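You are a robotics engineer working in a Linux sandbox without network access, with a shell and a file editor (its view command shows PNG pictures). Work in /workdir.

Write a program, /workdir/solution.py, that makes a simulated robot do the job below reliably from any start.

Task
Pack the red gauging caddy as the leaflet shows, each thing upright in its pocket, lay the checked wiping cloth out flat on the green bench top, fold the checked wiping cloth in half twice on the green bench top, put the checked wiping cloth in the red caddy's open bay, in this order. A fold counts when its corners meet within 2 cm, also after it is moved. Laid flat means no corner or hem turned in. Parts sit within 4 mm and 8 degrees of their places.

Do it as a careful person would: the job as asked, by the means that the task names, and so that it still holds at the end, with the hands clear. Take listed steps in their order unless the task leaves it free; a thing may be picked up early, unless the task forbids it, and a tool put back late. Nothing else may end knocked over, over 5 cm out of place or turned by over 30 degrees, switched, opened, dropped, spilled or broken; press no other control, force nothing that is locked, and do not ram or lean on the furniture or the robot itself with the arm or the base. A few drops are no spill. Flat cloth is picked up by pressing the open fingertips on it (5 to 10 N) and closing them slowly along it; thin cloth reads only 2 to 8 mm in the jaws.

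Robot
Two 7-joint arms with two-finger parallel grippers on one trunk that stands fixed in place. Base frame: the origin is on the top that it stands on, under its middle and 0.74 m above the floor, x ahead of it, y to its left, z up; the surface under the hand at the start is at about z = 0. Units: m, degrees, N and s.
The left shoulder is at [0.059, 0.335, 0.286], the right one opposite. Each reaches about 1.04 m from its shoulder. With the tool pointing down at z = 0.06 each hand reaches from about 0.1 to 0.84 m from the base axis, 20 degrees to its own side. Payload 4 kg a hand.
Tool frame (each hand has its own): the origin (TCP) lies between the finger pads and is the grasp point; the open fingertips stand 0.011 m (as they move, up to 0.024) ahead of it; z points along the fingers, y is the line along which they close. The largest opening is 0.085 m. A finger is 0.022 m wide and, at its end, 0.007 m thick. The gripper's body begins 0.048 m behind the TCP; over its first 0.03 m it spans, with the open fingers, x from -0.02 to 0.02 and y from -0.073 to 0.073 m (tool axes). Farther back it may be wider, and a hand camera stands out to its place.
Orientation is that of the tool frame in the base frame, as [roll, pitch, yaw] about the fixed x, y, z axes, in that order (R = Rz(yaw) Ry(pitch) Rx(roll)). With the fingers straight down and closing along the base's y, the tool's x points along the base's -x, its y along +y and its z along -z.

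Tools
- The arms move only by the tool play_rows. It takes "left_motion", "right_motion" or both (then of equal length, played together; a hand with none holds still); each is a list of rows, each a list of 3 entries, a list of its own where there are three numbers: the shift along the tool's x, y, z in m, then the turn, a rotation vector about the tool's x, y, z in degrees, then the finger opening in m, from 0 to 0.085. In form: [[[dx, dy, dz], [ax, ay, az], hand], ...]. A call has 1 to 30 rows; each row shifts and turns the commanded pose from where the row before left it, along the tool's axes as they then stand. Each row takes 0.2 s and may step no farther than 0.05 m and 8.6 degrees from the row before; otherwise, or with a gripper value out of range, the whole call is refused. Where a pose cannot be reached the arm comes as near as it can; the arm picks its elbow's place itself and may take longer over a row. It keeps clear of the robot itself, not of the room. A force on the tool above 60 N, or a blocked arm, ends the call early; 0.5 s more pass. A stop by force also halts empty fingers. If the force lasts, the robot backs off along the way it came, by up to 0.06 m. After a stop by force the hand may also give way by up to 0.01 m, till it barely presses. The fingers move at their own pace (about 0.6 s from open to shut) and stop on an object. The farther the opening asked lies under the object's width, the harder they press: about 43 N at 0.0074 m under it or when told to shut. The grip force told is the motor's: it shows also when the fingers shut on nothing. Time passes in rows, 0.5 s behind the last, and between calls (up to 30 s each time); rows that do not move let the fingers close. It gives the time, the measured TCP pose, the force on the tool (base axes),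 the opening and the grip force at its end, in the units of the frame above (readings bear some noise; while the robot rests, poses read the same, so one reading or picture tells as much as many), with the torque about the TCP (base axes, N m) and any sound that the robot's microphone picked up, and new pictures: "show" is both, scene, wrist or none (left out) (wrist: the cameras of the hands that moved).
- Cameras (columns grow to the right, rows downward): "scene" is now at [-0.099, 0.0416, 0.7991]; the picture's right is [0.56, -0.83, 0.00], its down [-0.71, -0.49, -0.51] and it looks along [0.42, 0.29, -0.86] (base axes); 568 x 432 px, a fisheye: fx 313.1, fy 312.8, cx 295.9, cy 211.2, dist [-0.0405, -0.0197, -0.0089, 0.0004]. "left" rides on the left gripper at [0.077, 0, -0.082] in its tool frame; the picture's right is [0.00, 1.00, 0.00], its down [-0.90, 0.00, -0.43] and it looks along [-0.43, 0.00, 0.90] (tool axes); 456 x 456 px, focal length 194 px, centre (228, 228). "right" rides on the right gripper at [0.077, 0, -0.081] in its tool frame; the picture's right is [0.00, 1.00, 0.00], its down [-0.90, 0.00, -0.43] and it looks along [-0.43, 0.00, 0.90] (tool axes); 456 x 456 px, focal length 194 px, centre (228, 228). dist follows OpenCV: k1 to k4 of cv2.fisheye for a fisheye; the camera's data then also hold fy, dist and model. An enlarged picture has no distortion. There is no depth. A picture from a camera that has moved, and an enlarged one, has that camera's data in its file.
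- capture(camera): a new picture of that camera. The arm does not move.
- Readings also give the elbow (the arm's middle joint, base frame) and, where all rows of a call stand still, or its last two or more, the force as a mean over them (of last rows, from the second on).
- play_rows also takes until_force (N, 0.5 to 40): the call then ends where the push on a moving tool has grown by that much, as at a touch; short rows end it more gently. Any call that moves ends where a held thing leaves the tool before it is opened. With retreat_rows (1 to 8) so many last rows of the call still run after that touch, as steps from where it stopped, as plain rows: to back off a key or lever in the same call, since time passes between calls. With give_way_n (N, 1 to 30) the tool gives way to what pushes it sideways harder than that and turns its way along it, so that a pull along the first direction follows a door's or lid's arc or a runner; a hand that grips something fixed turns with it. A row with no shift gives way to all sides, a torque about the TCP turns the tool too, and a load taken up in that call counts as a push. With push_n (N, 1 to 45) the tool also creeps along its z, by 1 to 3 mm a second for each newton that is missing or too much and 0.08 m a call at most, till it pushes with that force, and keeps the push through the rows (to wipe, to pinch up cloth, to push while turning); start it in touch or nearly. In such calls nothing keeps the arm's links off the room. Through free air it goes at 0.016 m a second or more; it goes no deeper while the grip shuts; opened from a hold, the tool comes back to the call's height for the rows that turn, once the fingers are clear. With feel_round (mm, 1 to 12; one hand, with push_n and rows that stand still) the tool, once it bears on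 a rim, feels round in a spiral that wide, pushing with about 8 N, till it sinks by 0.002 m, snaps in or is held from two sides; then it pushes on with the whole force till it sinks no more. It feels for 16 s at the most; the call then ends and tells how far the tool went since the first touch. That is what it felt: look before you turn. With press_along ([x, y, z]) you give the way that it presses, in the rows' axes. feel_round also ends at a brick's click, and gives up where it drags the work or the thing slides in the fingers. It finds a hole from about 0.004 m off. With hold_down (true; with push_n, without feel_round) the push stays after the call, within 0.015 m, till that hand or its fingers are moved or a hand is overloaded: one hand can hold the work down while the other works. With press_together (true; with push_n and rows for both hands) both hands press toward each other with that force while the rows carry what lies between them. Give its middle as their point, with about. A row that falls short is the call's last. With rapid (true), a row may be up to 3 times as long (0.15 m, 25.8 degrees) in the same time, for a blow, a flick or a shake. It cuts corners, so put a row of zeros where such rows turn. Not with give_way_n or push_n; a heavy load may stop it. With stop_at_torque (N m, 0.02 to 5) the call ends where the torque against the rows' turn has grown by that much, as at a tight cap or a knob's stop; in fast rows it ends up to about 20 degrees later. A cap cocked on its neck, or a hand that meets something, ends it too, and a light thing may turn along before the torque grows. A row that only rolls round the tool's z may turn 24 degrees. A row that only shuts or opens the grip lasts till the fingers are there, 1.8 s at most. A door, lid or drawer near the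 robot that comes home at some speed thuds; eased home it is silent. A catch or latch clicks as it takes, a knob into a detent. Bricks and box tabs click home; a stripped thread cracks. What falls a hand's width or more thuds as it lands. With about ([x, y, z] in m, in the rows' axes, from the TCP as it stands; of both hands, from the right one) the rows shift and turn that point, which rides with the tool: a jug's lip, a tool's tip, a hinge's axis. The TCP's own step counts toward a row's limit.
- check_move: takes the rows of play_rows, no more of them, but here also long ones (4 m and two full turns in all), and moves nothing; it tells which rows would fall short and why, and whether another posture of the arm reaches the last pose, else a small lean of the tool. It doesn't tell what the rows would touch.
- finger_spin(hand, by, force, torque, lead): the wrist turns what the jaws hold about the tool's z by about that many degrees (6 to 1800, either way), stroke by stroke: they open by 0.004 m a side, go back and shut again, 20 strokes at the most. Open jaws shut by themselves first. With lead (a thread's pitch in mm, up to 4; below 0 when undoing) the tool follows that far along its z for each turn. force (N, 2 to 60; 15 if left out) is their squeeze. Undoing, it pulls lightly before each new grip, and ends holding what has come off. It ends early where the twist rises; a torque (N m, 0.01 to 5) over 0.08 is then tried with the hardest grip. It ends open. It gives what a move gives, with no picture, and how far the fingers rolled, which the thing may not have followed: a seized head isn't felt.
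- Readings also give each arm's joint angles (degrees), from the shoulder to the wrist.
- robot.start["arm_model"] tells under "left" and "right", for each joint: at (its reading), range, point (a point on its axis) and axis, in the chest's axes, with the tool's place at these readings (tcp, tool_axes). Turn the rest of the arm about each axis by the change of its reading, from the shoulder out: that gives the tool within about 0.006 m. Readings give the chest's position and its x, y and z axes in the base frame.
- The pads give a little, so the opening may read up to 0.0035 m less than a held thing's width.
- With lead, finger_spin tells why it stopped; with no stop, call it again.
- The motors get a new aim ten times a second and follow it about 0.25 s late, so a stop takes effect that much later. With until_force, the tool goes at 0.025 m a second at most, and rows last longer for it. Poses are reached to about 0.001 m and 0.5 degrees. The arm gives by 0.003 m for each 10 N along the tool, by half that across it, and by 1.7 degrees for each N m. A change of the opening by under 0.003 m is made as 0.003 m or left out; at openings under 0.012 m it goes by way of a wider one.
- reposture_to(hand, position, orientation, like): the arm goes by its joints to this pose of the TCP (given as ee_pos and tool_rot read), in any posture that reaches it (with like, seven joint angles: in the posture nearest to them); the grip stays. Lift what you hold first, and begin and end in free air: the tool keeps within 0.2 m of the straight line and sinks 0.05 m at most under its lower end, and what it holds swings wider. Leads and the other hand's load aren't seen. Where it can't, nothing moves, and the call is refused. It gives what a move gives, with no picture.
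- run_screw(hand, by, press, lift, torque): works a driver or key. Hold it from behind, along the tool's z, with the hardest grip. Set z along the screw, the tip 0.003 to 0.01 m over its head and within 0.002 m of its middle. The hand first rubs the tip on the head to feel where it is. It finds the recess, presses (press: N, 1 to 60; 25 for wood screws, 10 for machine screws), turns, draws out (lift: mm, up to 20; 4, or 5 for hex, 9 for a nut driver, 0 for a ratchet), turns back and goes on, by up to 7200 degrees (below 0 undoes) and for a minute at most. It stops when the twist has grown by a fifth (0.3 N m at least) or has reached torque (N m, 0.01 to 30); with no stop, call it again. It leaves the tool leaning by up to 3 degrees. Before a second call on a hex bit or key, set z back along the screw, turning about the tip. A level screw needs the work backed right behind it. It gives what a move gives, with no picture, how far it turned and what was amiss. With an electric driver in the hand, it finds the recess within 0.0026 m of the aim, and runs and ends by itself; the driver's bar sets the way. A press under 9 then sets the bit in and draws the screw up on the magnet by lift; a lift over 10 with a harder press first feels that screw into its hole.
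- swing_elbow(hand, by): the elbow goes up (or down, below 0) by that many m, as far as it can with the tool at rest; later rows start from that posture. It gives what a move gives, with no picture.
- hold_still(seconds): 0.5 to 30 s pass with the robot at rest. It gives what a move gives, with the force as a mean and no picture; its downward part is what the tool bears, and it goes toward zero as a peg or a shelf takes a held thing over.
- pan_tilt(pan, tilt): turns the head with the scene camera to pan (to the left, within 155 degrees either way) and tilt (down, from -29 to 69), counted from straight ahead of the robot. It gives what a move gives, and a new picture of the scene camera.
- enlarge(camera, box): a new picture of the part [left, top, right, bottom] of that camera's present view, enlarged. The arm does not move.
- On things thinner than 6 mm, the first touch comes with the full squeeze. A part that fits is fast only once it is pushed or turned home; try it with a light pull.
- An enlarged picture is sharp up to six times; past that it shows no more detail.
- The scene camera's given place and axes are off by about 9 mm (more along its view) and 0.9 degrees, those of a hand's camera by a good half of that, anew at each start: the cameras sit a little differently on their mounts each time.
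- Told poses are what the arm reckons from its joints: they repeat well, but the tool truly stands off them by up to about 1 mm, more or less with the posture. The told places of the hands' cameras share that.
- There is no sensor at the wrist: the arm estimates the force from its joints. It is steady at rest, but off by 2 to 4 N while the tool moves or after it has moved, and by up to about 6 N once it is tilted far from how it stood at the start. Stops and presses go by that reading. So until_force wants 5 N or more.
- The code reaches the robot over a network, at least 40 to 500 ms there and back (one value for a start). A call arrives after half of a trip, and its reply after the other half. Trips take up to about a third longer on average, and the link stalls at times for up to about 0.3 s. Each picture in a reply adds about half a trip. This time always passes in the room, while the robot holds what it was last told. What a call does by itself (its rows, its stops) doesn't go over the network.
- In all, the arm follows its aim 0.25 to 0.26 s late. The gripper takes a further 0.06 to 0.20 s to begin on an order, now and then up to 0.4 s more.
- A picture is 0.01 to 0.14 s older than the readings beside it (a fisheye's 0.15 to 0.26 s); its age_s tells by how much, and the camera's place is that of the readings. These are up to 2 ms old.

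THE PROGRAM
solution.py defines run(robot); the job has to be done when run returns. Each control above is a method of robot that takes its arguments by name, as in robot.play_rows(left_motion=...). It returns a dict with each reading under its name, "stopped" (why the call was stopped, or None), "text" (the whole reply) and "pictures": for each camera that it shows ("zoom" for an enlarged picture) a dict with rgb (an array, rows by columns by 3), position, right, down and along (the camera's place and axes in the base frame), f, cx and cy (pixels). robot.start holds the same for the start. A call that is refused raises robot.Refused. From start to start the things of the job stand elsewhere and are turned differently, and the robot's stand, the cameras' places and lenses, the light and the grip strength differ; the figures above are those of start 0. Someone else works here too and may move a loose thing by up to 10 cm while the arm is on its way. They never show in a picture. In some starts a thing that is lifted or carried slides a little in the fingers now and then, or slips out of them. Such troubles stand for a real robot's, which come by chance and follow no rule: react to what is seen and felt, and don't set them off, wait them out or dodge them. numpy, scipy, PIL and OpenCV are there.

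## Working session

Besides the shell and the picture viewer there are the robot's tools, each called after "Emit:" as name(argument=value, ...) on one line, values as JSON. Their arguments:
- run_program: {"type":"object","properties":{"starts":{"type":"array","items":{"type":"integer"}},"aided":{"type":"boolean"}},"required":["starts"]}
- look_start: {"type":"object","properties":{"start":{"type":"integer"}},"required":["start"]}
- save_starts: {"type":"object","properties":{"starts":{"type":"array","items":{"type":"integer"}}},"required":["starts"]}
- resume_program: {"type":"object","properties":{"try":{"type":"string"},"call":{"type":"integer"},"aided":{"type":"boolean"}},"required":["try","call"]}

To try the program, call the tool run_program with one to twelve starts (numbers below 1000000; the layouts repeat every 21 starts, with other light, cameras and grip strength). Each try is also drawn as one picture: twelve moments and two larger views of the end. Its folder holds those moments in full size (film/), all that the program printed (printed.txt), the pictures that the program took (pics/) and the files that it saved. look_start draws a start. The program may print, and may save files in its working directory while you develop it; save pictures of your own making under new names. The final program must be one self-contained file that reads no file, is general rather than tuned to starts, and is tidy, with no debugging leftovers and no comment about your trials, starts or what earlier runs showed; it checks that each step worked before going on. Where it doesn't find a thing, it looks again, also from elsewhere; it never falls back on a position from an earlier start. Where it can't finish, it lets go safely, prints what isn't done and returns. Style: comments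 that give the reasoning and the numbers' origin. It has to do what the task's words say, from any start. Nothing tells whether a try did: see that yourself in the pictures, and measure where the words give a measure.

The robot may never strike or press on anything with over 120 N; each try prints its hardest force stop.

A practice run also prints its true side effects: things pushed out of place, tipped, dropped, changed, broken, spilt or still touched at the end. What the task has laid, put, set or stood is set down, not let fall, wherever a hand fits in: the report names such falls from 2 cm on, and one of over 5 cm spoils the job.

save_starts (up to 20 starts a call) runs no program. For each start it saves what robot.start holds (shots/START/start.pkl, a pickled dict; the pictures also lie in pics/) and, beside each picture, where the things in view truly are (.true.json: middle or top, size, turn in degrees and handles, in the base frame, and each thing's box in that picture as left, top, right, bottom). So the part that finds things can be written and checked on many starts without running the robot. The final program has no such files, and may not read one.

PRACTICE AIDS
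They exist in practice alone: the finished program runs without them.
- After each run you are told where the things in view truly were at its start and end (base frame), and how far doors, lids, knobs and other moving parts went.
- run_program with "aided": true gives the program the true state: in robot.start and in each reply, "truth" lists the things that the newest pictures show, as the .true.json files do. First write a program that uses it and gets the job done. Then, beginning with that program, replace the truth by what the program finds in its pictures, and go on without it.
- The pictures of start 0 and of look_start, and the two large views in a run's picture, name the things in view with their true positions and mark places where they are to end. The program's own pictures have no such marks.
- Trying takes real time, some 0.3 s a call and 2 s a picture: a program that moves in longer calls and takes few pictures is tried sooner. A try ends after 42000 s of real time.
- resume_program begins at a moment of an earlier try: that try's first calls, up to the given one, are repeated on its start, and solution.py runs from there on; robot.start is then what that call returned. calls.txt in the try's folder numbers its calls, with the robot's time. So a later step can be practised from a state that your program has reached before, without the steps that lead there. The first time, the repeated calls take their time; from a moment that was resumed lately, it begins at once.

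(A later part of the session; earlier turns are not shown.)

View /tmp/a.png

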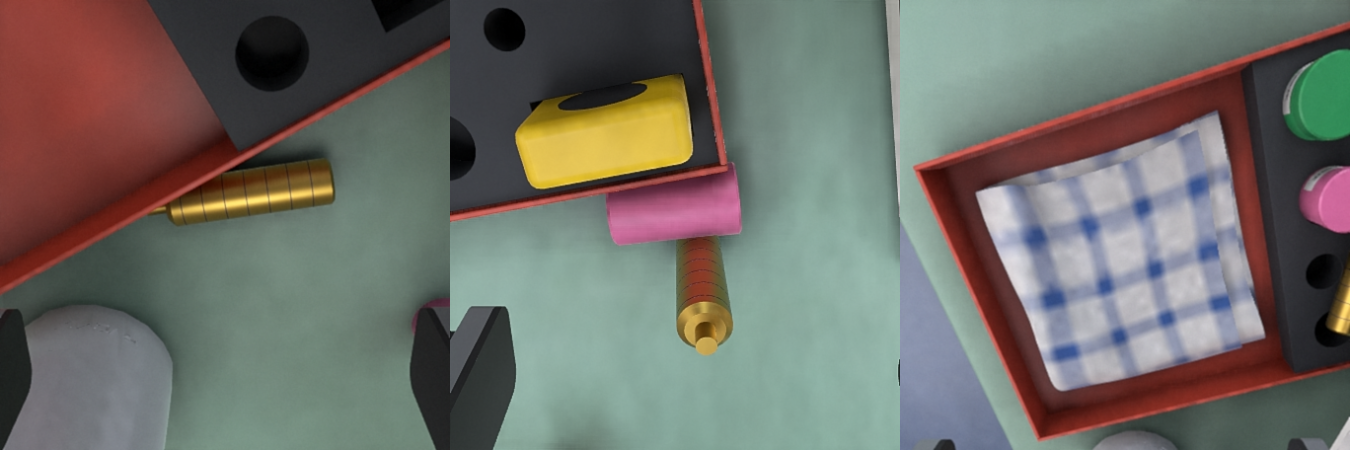

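```bash
cd /workdir && ls && wc -l src/*.py
```

```text
cl.sh
col.py
cv.py
dev.py
devc.py
e1.py
e10.py
e11.py
e12.py
e13.py
e14.py
e15.py
e16.py
e17.py
e18.py
e19.py
e2.py
e20.py
e21.py
e22.py
e23.py
e24.py
e25.py
e26.py
e27.py
e3.py
e4.py
e5.py
e6.py
e7.py
e8.py
e9.py
fake.py
fake2.py
ik.py
kin.py
lg.sh
lib0.py
lib1.py
lib2.py
lib3.py
lib4.py
lib5.py
lib6.py
meas.py
mk.py
mk2.py
mkres.py
mm.py
mn.py
mont.py
off.py
pf.py
pics
pl.sh
plan.py
prof.py
res.py
runs
shots
sm.sh
solution.py
spyl.py
src
src_029
src_030
src_034
src_036
src_056
ss.py
start0
t1.py
t10.py
t11.py
t12.py
t13.py
t14.py
t15.py
t16.py
t17.py
t18.py
t19.py
t2.py
t20.py
t21.py
t22.py
t23.py
t24.py
t25.py
t26.py
t27.py
t28.py
t29.py
t3.py
t30.py
t31.py
t32.py
t33.py
t34.py
t35.py
t36.py
t37.py
t38.py
t39.py
t4.py
t40.py
t41.py
t5.py
t6.py
t7.py
t8.py
t9.py
vt.py
x1.py
x2.py
x3.py
x4.py
x5.py
x6.py
x7.py
x8.py
   336 src/p0.py
   164 src/p1.py
   395 src/p2.py
   792 src/p3.py
   181 src/p4.py
   190 src/p5.py
   257 src/p6.py
    50 src/p9.py
  2365 total
```

```bash
cd /workdir && cat src/p3.py
```

```text
# ---------------------------------------------------------------- what stands where

# The hand's camera and the middle of its free view, in the tool's axes: the palm
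# hides what lies more than 36 degrees from the tool's z.
CAMERA_AT, CAMERA_AIM = np.array([0.077, 0.0, -0.082]), unit([-0.25, 0.0, 1.0])
# The head's pole: its foot and its bracket, as seen from the hands' cameras.
POLE_AXIS = np.array([-0.02, 0.0, 0.0])
POLE_FOOT, POLE_BRACKET = (0.05, 0.05), (0.078, 0.028, 0.135)


def hand_balls(opening):
    """Balls (x, y, z, radius) in the tool's axes that outline the hand."""
    tip, inner = fingertip(opening), opening / 2
    knuckle = 0.03 + 0.365 * opening
    balls = [(0, 0, -0.07, 0.024), (0, 0, -0.105, 0.04), (0.05, 0, -0.11, 0.025), (0.085, 0, -0.092, 0.03)]
    balls += [(0, 0, -back, 0.048) for back in (0.14, 0.18, 0.22, 0.265, 0.31)]
    for side in (-1, 1):
        for back, thick in ((0, 0.008), (0.012, 0.014), (0.024, 0.014), (0.036, 0.016)):
            balls += [(x, side * y, tip - back, 0) for x in (-0.011, 0, 0.011) for y in (inner, inner + thick)]
        for back in (0.05, 0.065, 0.08):
            balls += [(x, side * knuckle, tip - back, 0.012) for x in (-0.004, 0.004)]
            balls += [(x, side * knuckle / 2, tip - back - 0.005, 0.012) for x in (-0.008, 0.008)]
    return np.array(balls)


def crowding(hand, point):
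    """How far the straight arm to a point comes within 0.15 of the head's pole."""
    start, line = flat(SHOULDER[hand]), flat(point - SHOULDER[hand])
    nearest = start + line * np.clip((POLE_AXIS - start) @ line / (line @ line), 0, 1)
    return max(0.0, 0.15 - length(nearest - POLE_AXIS))


def outside(*gaps):
    """The distance to a box-like body, from the gaps to it along its axes."""
    gaps = np.array(gaps)
    return np.linalg.norm(np.maximum(gaps, 0), axis=0) + np.minimum(gaps.max(0), 0)


def cylinder_gap(points, at, radius, top):
    return outside(np.linalg.norm((points - at)[..., :2], axis=-1) - radius, points[..., 2] - at[2] - top)


def box_gap(points, place, half_x, half_y, top):
    x, y, z = np.moveaxis(place.local(points), -1, 0)
    return outside(abs(x) - half_x, abs(y) - half_y, z - top)


@dataclass(eq=False)
class Thing:
    kind: Kind
    place: Place
    packed: bool = False

    def gap(self, points):
        if not self.kind.round:
            return box_gap(points, self.place, *abs(self.kind.body).max(0))
        return np.min([cylinder_gap(points, self.place.at, *tier) for tier in self.kind.tiers], 0)


class Room:
    """What the robot has found so far, and how near a hand would come to it."""

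    def __init__(self, bench, caddy, leaflet):
        self.bench, self.caddy, self.leaflet = bench, caddy, leaflet
        self.holder = None
        self.things = []

    def move_caddy(self, caddy):
        for thing in self.things:
            if thing.packed:
                thing.place = Place(caddy.world(self.caddy.local(thing.place.at)), caddy.yaw)
        self.caddy = caddy

    def leaflet_gap(self, points):
        x, y, z = np.moveaxis(self.leaflet.local(points), -1, 0)
        (front, _), (ridge, top), (back, _) = LEAFLET_SIDE
        normal = unit([top, front - ridge])
        side = np.max([(y - front) * normal[0] + z * normal[1], back - y, z - top], 0)
        return outside(abs(x) - LEAFLET_HALF, side)

    def gaps(self, points, but=None, caddy=True):
        """Each point's distance to the nearest thing other than `but`."""
        origin = Place(np.zeros(3))
        gaps = [points[..., 2], points @ self.bench.v - self.bench.wall, self.leaflet_gap(points),
                cylinder_gap(points, origin.at, *POLE_FOOT), box_gap(points, origin, *POLE_BRACKET),
                cylinder_gap(points, POLE_AXIS, 0.03, 0.8)]
        gaps += [cylinder_gap(points, flat(SHOULDER[hand]), 0.052, 0.35) for hand in HANDS]
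        gaps += [thing.gap(points) for thing in self.things if thing is not but]
        if caddy:
            gaps.append(box_gap(points, self.caddy, CADDY_SIZE[0] / 2, CADDY_SIZE[1] / 2, CADDY_SIZE[2]))
        if self.holder is not None:
            gaps.append(cylinder_gap(points, self.holder, HOLDER_RADIUS, HOLDER_HEIGHT))
        return np.min(gaps, 0)

    def clearance(self, points, rots, balls, low=False, **options):
        """The least gap of these balls, for each of the tool's poses. With `low` the
        fingertips and the load are meant to be down at the bench top."""
        middles = np.asarray(points)[:, None] + balls[:, :3] @ np.swapaxes(rots, 1, 2)
        if low:
            middles[..., 2] = np.maximum(middles[..., 2], 0.012)
        return (self.gaps(middles, **options) - balls[:, 3]).min(1)

    def route(self, hand, start, goal, balls, but=None):
        """A way from one pose to another: up, round the arm's base in an arc, and
        down. The arc is raised, or bent in or out, and the hand is turned early or
        late, by as little as a clearance of 0.02 asks."""
        (point, rot), (end, end_rot) = start, goal
        (heading, lean), (end_heading, end_lean) = heading_and_lean(rot), heading_and_lean(end_rot)
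        first, last = flat(point - SHOULDER[hand]), flat(end - SHOULDER[hand])
        turns = wrist_turn(hand, point, heading), wrist_turn(hand, end, end_heading)
        share = np.linspace(0, 1, 3 + int(max(length(last - first) / 0.03, abs(turns[1] - turns[0]) / 20)))
        angles = bearing(first) + wrap(bearing(last) - bearing(first)) * share
        radii = np.interp(share, (0, 1), (length(first), length(last)))
        slope = np.interp(share, (0, 1), (point[2], end[2]))
        rots = {pace: np.array([attitude(angle + np.interp(part, (0, 1), turns), lean + (end_lean - lean) * part)
                                for angle, part in zip(angles, np.interp(share, pace, (0, 1)))])
                for pace in ((0, 1), (0, 0.6), (0.4, 1))}
        ends = self.clearance([point, end], np.array([rot, end_rot]), balls, but=but)
        wanted, best = min(0.02, ends.min() - 0.002), (-np.inf, None)
        heights = np.arange(min(point[2], end[2], 0.55), 0.56, 0.025)
        options = itertools.product(heights, (0, 0.05, -0.05, 0.1, -0.1), rots)
        for height, bend, pace in sorted(options, key=lambda o: o[0] + abs(o[1]) + 0.02 * (o[2] != (0, 1))):
            points = flat(SHOULDER[hand]) + towards(angles).T * (radii + bend * np.sin(np.pi * share))[:, None]
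            points[:, 2] = np.maximum(height, slope)
            gap = self.clearance(points, rots[pace], balls, but=but).min()
            wrists = np.linalg.norm(points - rots[pace][:, :, 2] * WRIST_TO_TCP - SHOULDER[hand], axis=1)
            gap -= max(0, WRIST_RANGE[0] - 0.01 - wrists.min(), wrists.max() - WRIST_RANGE[1] - 0.015)
            if gap > best[0]:
                best = (gap, list(zip(points, rots[pace])))
            if gap >= wanted:
                break
        return [(at, turned, None) for at, turned in best[1][:-1:2] + [best[1][-1], goal]]


class Worker:
    """The robot in its room: travelling, parking and finding the rigid things."""

    def __init__(self, rig):
        self.rig = rig
        self.room = None
        self.thermometer_spot = None  # where it was stood up, if it has fallen

    def travel(self, hand, point, rot, opening=None):
        """Take the empty hand to a pose, clear of everything. Where the arm falls
        short, it starts once more from its parking place, untwisted."""
        rig = self.rig
        opening = rig.asked[hand] if opening is None else opening
        for again in (False, True):
            for _ in range(2):
                way = self.room.route(hand, rig.pose(hand), (point, rot), hand_balls(opening))
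                stop = rig.move(hand, [(at, turned, opening) for at, turned, _ in way])
                if LEFT_THE_TOOL not in (stop or ""):
                    break
            if stop or again or rig.is_at(hand, point, 0.012):
                break
            # On that way the tool may sink by 0.05, and the leaflet is 0.265 high.
            rig.rise(hand, 0.36)
            if rig.pose(hand)[0][2] > 0.32:
                rig.untwist(hand, *self.parking(hand))
        return rig.is_at(hand, point, 0.012)

    def parking(self, hand):
        """Out of the other arm's way and out of the scene camera's view of the things:
        the left hand beyond the bench's edge, the right one high along the wall."""
        angle, radius, height, lean = (15, 0.45, 0.36, 0) if hand == "left" else (0, 0.7, 0.72, 75)
        outward = towards(self.room.bench.yaw + angle)
        return (flat(SHOULDER[hand]) + outward * radius + UP * height,
                attitude(bearing(-outward), -outward * lean))

    def is_parked(self, hand):
        return self.rig.is_at(hand, self.parking(hand)[0], 0.02)

    def park(self, hand):
        point, rot = self.parking(hand)
        if (self.is_parked(hand) or self.travel(hand, point, rot)) and self.rig.is_twisted(hand):
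            self.rig.untwist(hand, point, rot)

    def viewpoint(self, hand, target, distance, turn=180):
        """The pose from which the hand's camera sees a point, that far off."""
        heading, lean = bearing(target - SHOULDER[hand]) + turn, NO_LEAN
        for _ in range(4):
            rot = attitude(heading, lean)
            point = target - rot @ (CAMERA_AT + CAMERA_AIM * distance)
            if in_reach(hand, point, rot):
                break
            lean = lean_to_reach(hand, point) * 1.1
        return point, rot

    def find_furniture(self, wide):
        """The bench, the caddy and the leaflet in a picture of the scene camera."""
        bench = find_bench(wide)
        if bench is None:
            return None
        view = TopView(wide, bench.corners().mean(0), 0.8, 0.0025)
        caddy, leaflet = find_caddy(view), find_leaflet(view, bench)
        return Room(bench, caddy, leaflet) if caddy and leaflet else None

    def get_bearings(self):
        """Clear the view, find the furniture, and calibrate all three cameras."""
        rig = self.rig
        bench = find_bench(rig.picture("scene", rig.last["pictures"]["scene"]))
        if bench is None:
            bench = find_bench(self.turn_head(20))
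        if bench is None:
            raise GiveUp("the green bench top was not found")
        # Nothing else is known yet, so the hands pass well above the leaflet's 0.265.
        self.room = Room(bench, None, None)
        for hand in HANDS:
            rig.rise(hand, 0.34)
            rig.move(hand, [(*self.parking(hand), OPEN)])
        for pan in (20, 45, 0, 70):
            wide = self.turn_head(pan)
            self.room = self.find_furniture(wide)
            if self.room:
                break
        else:
            raise GiveUp("the caddy or the leaflet was not found")
        block_corners = self.room.caddy.world(BLOCK_MIDDLE + patch((-0.13, 0.13), (-0.11, 0.11), 0, 2))
        close = rig.look_closely("scene", wide, block_corners)
        for hand in ("right", "left"):
            self.park(OTHER[hand])
            self.calibrate_hand(hand)
        # Scatter of the scene camera's mount, as the robot's data sheet gives it.
        rig.mount["scene"], _, _ = calibrate([close], self.room.caddy, [0.006, 0.006] + [0.012] * 4, True)
        wide.correct(rig.mount["scene"])
        better = self.find_furniture(wide)
        if better:
            self.room.bench, self.room.leaflet = better.bench, better.leaflet

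    def turn_head(self, pan):
        self.rig.last = self.rig.robot.pan_tilt(pan=pan, tilt=69)
        return self.rig.look("scene")

    def calibrate_hand(self, hand):
        """Two near views from opposite sides fix the camera's offset; a farther
        one parts its shift from its tilt."""
        rig, room = self.rig, self.room
        for extra in (0, 30):
            pictures = []
            for turn, distance in ((255, 0.245), (165, 0.34), (75, 0.245)):
                middle = room.caddy.world(BLOCK_MIDDLE)
                self.travel(hand, *self.viewpoint(hand, middle, distance, turn + extra), OPEN)
                around = room.caddy.world(BLOCK_MIDDLE + patch((-0.11, 0.11), (-0.085, 0.085), 0, 2))
                pictures.append(rig.look_closely(hand, rig.look(hand), around))
            error, caddy, agreeing = calibrate(pictures, room.caddy, [0.004, 0.004, 0.008, 0.008, 0.008, 0.008])
            if agreeing > 0.6:
                # The scene camera saw the leaflet with much the same error as the caddy.
                room.leaflet = room.leaflet.moved((caddy.at - room.caddy.at)[:2])
                rig.mount[hand], room.caddy = error, caddy
                return
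        raise GiveUp("the caddy's pockets were not found")

    def spot(self, view, kind):
        """Where things of this kind seem to be on the bench, and how well each fits."""
        room, in_holder = self.room, kind is THERMOMETER and self.thermometer_spot is None
        for place, share in sightings(view, kind, HOLDER_FLOOR * in_holder):
            free = min(room.leaflet_gap(place.at + UP * 0.02),
                       box_gap(place.at, room.caddy, CADDY_SIZE[0] / 2, CADDY_SIZE[1] / 2, 1.0))
            if in_holder:
                # Other things are white too; only this one rises from a black holder.
                holder = place.world(rings((0.017, 0.02), (0.017, HOLDER_HEIGHT - HOLDER_FLOOR)))
                share *= ((view.read(view.light, holder) < -0.5).mean() > 0.6
                          and view.read(view.bench(), place.world(rings((0.04, 0.02)))).mean() > 0.15)
            elif kind is THERMOMETER:
                share *= length(place.at - self.thermometer_spot) < 0.02
            if free > 0:
                yield place, share

    def observe(self, view, least):
        """Bring the loose things up to date from a view. One whose place shows bare
        bench is forgotten, and where two kinds claim a patch the better fit has it."""
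        room, bare = self.room, view.bench()
        room.things = [thing for thing in room.things if thing.packed or view.read(
            bare, thing.place.world(thing.kind.painted * [0.6, 0.6, 0.95])).mean() < 0.85]
        standing = [thing.kind for thing in room.things if not (thing.packed or thing.kind.fallen)]
        found = [(share, kind, place) for kind in dict.fromkeys(self.missing() + standing)
                 for place, share in self.spot(view, kind) if share > least]
        claimed = []
        for _, kind, place in sorted(found, key=lambda sighting: -sighting[0]):
            outline = hull(view.cells(place.world(kind.painted)))
            if any(overlap(outline, other) > 0.25 for other in claimed):
                continue
            claimed.append(outline)
            near = [thing for thing in room.things if length(flat(thing.place.at - place.at)) < 0.025]
            if not near and kind in self.missing():
                room.things.append(Thing(kind, place))
            elif near and near[0].kind is kind:
                near[0].place = place
< truncated lines 291-519 >
...hand):
            self.park(hand)

    def plan(self, step, failed):
        """The thing and the best grip for a step, unlike those that have failed."""
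        options = [(thing, grip) for thing in self.room.things
                   if thing.kind is POCKETS[step][0] and not thing.packed for grip in self.grips(thing, step)]
        options.sort(key=lambda option: -option[1].merit)
        refused = list(failed)
        for hand in dict.fromkeys(grip.hand for _, grip in options):
            self.make_room_for(hand)
            for thing, grip in options:
                if grip.hand == hand and not any(map(grip.resembles, refused)):
                    if self.arm_agrees(thing, grip, grip.pose(self.seat(step), grip.putting)):
                        return thing, grip
                    refused.append(grip)
        return None, None

    def confirm(self, thing, grip):
        """Look down from the hand: update the things around, and measure this one."""
        rig = self.rig
        wide = rig.look(grip.hand)
        view = TopView(wide, thing.place.at, 0.22, 0.001)
        self.observe(view, 0.8)
        if thing in self.room.things:
            close = rig.look_closely(grip.hand, wide, thing.place.world(rings((0.04, 0), (0.03, thing.kind.height))))
            middle = view.points(view.cells(thing.place.at + UP * thing.kind.height * 0.7))
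            for place, share in self.spot(TopView(close, middle, 0.11, 0.0004), thing.kind):
                if share > 0.68 and length(place.at - thing.place.at) < 0.02:
                    thing.place = place
                    if not thing.kind.round:
                        grip.taking += wrap(4 * (place.yaw - grip.taking)) / 4
                    return True
        return False

    def holds(self, grip):
        """The pads give by up to 0.0035; empty jaws would close by the whole squeeze."""
        return -0.005 < self.rig.width(grip.hand) - grip.width < 0.005

    def take(self, thing, grip):
        rig, hand = self.rig, grip.hand
        (_, over, point), rot = grip.approach(thing, grip.taking)
        rig.move(hand, [(over + UP * 0.01, rot, grip.opening), (over, rot, None), (over, rot, None)])
        rig.move(hand, [(point, rot, None)], step=0.02, until_force=6.0)
        if rig.is_at(hand, point, 0.004):
            rig.jaws(hand, [grip.width + 0.003, grip.width - SQUEEZE, grip.width - SQUEEZE])
            if self.holds(grip):
                self.held = (thing, grip)
                rig.move(hand, [(point + UP * 0.03, rot, None), (point + UP * CARRY_HEIGHT, rot, None)], step=0.025)
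                return True
            rig.jaws(hand, [grip.opening] * 3)
        rig.rise(hand, over[2] + 0.03)
        return False

    def carry(self, thing, grip, goal):
        """Bring the held thing over its goal. A slide in the fingers may stop the
        move as a slip does; the jaws' width tells which it was."""
        rig, hand = self.rig, grip.hand
        for _ in range(3):
            if not self.holds(grip):
                return False
            way = self.carrying(thing, grip, rig.pose(hand), goal)
            if LEFT_THE_TOOL not in (rig.move(hand, way, step=0.04) or ""):
                return self.holds(grip) and rig.is_at(hand, way[-1][0], 0.01) and rig.is_turned(hand, goal[1])
        return False

    def see_caddy(self, hand, span):
        """Measure the caddy's place anew from where the hand is; False if it is not there."""
        rig, room = self.rig, self.room
        around = room.caddy.world(BLOCK_MIDDLE + patch((-0.1, 0.1), (-0.08, 0.08), 0, 2))
        filled = sum(thing.packed for thing in room.things)
        caddy, agreeing = locate_caddy(rig.look_closely(hand, rig.look(hand), around), room.caddy, filled, span)
        # One picture is good to about 0.0015, so a smaller shift is no news.
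        if agreeing > 0.25 and length(caddy.world(BLOCK_MIDDLE) - room.caddy.world(BLOCK_MIDDLE)) > 0.002:
            room.move_caddy(caddy)
        return agreeing > 0.25

    def find_again(self, doubtful=None):
        """After a mishap: the caddy and every loose thing, afresh."""
        room = self.room
        for hand in HANDS:
            self.park(hand)
        room.things = [thing for thing in room.things if thing is not doubtful]
        caddy = find_caddy(TopView(self.rig.look("scene"), room.caddy.at, 0.4, 0.0025))
        if caddy and length(caddy.world(BLOCK_MIDDLE) - room.caddy.world(BLOCK_MIDDLE)) > 0.015:
            room.move_caddy(caddy)
            self.travel("left", *self.viewpoint("left", caddy.world(BLOCK_MIDDLE), 0.27), OPEN)
            self.see_caddy("left", 0.03)
        self.survey()

    def put_in(self, grip, step):
        """Lower the thing until it bears. The pockets have under 0.0005 of play, so
        where it lands on the rim the hand feels for the hole."""
        rig, hand = self.rig, grip.hand
        point, rot = grip.pose(self.seat(step), grip.putting)
        depth = BLOCK_TOP - POCKET_FLOOR

        def is_in():
            return rig.pose(hand)[0][2] - point[2] < depth / 2

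        rig.move(hand, [(point + UP * (depth + 0.02), rot, None)], step=0.025)
        rig.move(hand, [(point - UP * 0.005, rot, None)], step=0.02, until_force=6.0)
        for spiral in (4, 8):
            if not is_in() and self.holds(grip):
                rig.jaws(hand, [rig.asked[hand]] * 3, push_n=12, feel_round=spiral,
                         press_along=(rot.T @ -UP).tolist())
        return is_in()

    def let_go(self, grip, kind):
        rig, hand = self.rig, grip.hand
        rig.jaws(hand, [grip.width + 0.008] * 3)
        self.held = None
        point, rot = rig.pose(hand)
        clear = point + UP * (kind.height - grip.tip + 0.015)
        rig.move(hand, [(clear, rot, None), (clear + UP * 0.05, rot, OPEN)], step=0.025)

    def set_down(self, thing, grip, goal):
        """Set a thing that is still held down at a pose, or else where it was taken,
        and free the hand. A first touch in mid-air is the force reading's drift."""
        rig, hand = self.rig, grip.hand
        for pose in (goal, grip.on(thing)):
            level = pose[0][2]
            if self.holds(grip):
                rig.rise(hand, level + CARRY_HEIGHT)
            if self.carry(thing, grip, pose):
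                break
        for _ in range(2):
            point = rig.pose(hand)[0]
            if self.holds(grip) and point[2] > level + 0.005:
                rig.move(hand, [(flat(point) + UP * (level - 0.005), None, None)], step=0.02, until_force=6.0)
        self.let_go(grip, thing.kind.upright)

    def is_seated(self, hand, step):
        """Whether the step's thing shows at its pocket's place, sunk to the floor."""
        rig, kind, seat = self.rig, POCKETS[step][0], self.seat(step)
        close = rig.look_closely(hand, rig.look(hand), seat + rings((0.04, 0.03), (0.03, kind.height)))
        return any(share > 0.55 and length(place.at - seat) < 0.008 for place, share
                   in sightings(TopView(close, seat, 0.13, 0.0005, BLOCK_TOP), kind, POCKET_FLOOR, BLOCK_TOP))

    def move_thing(self, thing, grip, step, insist):
        """From over the measured thing to its pocket. False where it must be tried anew."""
        if not self.take(thing, grip):
            return False
        if not (self.carry(thing, grip, grip.pose(self.seat(step), grip.putting))
                and (self.see_caddy(grip.hand, 0.015) or insist) and self.put_in(grip, step)):
            self.set_down(thing, grip, grip.on(thing))
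            return False
        self.let_go(grip, thing.kind)
        thing.place, thing.packed = Place(self.seat(step), self.room.caddy.yaw), True
        for turn in (180, 100, 260):
            if self.is_seated(grip.hand, step):
                return True
            self.travel(grip.hand, *self.viewpoint(grip.hand, thing.place.at, 0.3, turn), OPEN)
        # The hand has felt it go in, so it counts as packed unless it turns up elsewhere.
        self.find_again(thing)
        lost = thing.kind in self.missing()
        self.room.things += [thing] * lost
        return lost

    def pickups(self, thing):
        """The grips on a fallen thing that have room, best first, each with whether a
        quarter turn of the hand then stands it up. For that the hand must lean
        toward the thing's top; the others serve to lay it where there is room."""
        (tip, across), size, found = thing.kind.grips[0], thing.kind.upright.height, []
        holds = [(turn, across, shift * size) for turn in (0, 180) for shift in (0, -0.25, 0.2)]
        if size < OPEN - 0.016:
            holds += [(turn, size, -0.05 * size) for turn in (90, 270)]
        for hand, (turn, width, shift), tilt in itertools.product(HANDS, holds, TILTS + (52, -52)):
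            rights = shift == 0 and tilt * towards(turn)[0] > 0
            for slack in (0.008, 0.004):
                grip = Grip(hand, tip, width, slack, tilt, thing.place.yaw + turn, shift=shift)
                gap = self.taking_gaps(thing, grip, [grip.taking])[0]
                if gap > 0.001:
                    grip.merit = (min(gap, 0.012) + slack / 2 - 0.1 * crowding(hand, thing.place.at)
                                  + (0.015 if rights else -0.0001 * abs(tilt) - 0.1 * abs(shift)))
                    found.append((grip, rights))
                    break
        return sorted(found, key=lambda option: -option[0].merit)

    def free_spots(self, near):
        """Places on the bare bench top with their merit: room all round, and a short way."""
        for hand in HANDS:
            self.park(hand)
        view = TopView(self.rig.look("scene"), near, 0.5, 0.004)
        room_round = ndimage.distance_transform_edt(view.closed(view.bench(), 0.008))[::10, ::10] * view.cell
        spots = [(spot, min(free, 0.09) - 0.1 * length(spot - near))
                 for spot, free in zip(view.grid[::10, ::10].reshape(-1, 3), room_round.ravel())
                 if free > 0.04 and min(length(flat(spot - base)) for base in (POLE_AXIS, *SHOULDER.values())) > 0.17]
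        return sorted(spots, key=lambda spot: -spot[1])[:60]

    def landings(self, thing, grip, rights, spots):
        """Up to three poses, each with its spot, that leave a fallen thing standing,
        or lying so that it can be stood up next."""
        kind, hand, found = thing.kind, grip.hand, []
        start = grip.on(thing)
        point, rot = thing.place.local(start[0]), yawed(-thing.place.yaw) @ start[1]
        if rights:
            point, rot = (point - kind.foot) @ kind.turn, kind.turn.T @ rot
        for (spot, merit), yaw in itertools.product(spots, range(0, 360, 30)):
            at, turned = spot + yawed(yaw) @ point, yawed(yaw) @ rot
            twist = abs(wrist_turn(hand, at, heading_and_lean(turned)[0]) - 180)
            if twist < (100 if rights else 140) and all(in_reach(hand, at + UP * up, turned) for up in (0, CARRY_HEIGHT)):
                found.append((merit - 0.0002 * twist - 0.5 * crowding(hand, at), (at, turned), Place(spot, yaw)))
        balls, following = grip.loaded_balls(thing), Grip(hand, *kind.grips[0], 0.008, -15)

        def has_room(goal, place):
            if self.room.clearance([goal[0]], goal[1][None], np.vstack([balls, hand_balls(OPEN)]), low=True, but=thing) < 0.008:
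                return False
            if not rights and self.taking_gaps(Thing(kind, place), following, [place.yaw + 180]) < 0.008:
                return False
            way = self.carrying(thing, grip, (start[0] + UP * CARRY_HEIGHT, start[1]), goal)
            points, rots = (np.array([station[part] for station in way]) for part in (0, 1))
            # With the hand nearly level, the elbow swings out sideways by 0.16 more than the wrist.
            from_wall = (points[-1] - rots[-1][:, 2] * WRIST_TO_TCP) @ self.room.bench.v - self.room.bench.wall
            return from_wall > 0.16 * rights and self.room.clearance(points, rots, balls, but=thing).min() > 0.002

        found.sort(key=lambda landing: -landing[0])
        return itertools.islice(((goal, place.at) for _, goal, place in found[:120:2] if has_room(goal, place)), 3)

    def stand_up(self, thing, failed):
        """Stand a fallen thing on a free spot, or lay it there if that is all that the
        room round it allows. False where it was not found there afterwards."""
        spots = self.free_spots(thing.place.at)
        options = ((grip, goal, spot, rights) for grip, rights in self.pickups(thing)[:30]
                   if not any(map(grip.resembles, failed)) for goal, spot in self.landings(thing, grip, rights, spots))
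        grip, goal, spot, rights = next((option for option in options if self.arm_agrees(thing, *option[:2])), [None] * 4)
        if grip is None:
            raise GiveUp("the fallen %s cannot be reached" % thing.kind.name)
        (lookout, _, _), rot = grip.approach(thing, grip.taking)
        taken = self.travel(grip.hand, lookout, rot, OPEN) and self.take(thing, grip)
        if taken:
            self.set_down(thing, grip, goal)
            if rights and thing.kind.upright is THERMOMETER:
                self.thermometer_spot = spot
        else:
            failed.append(grip)
        self.park(grip.hand)
        self.room.things.remove(thing)
        return taken and self.examine(thing.kind.upright, spot)

    def pack_step(self, step):
        kind, failed, failed_fallen, mishaps = POCKETS[step][0], [], [], 0
        for _ in range(12):
            thing, grip = self.plan(step, failed)
            if thing is None:
                failed = []
                fallen = [thing for thing in self.room.things if thing.kind in FALLEN[kind]]
                if not (fallen and self.stand_up(fallen[0], failed_fallen)):
                    self.find_again()
                continue
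            (lookout, _, _), rot = grip.approach(thing, grip.taking)
            self.travel(grip.hand, lookout, rot, OPEN)
            planned = thing.place.at
            if not self.confirm(thing, grip):
                # If it has been moved but is still in view, it is known anew by now.
                if thing in self.room.things:
                    failed.append(grip)
                    self.find_again(thing)
            elif length(thing.place.at - planned) < 0.015:
                if (self.taking_gaps(thing, grip, [grip.taking])[0] < 0.001
                        or not self.arm_agrees(thing, grip, grip.pose(self.seat(step), grip.putting))):
                    failed.append(grip)
                elif self.move_thing(thing, grip, step, insist=mishaps > 0):
                    return
                else:
                    mishaps += 1
                    failed += [grip] * (mishaps > 1)
                    self.find_again(thing)
        raise GiveUp("the %s is not in its pocket" % kind.name)

    def pack(self):
        self.survey(first=True)
        for step in range(len(POCKETS)):
            self.pack_step(step)
```

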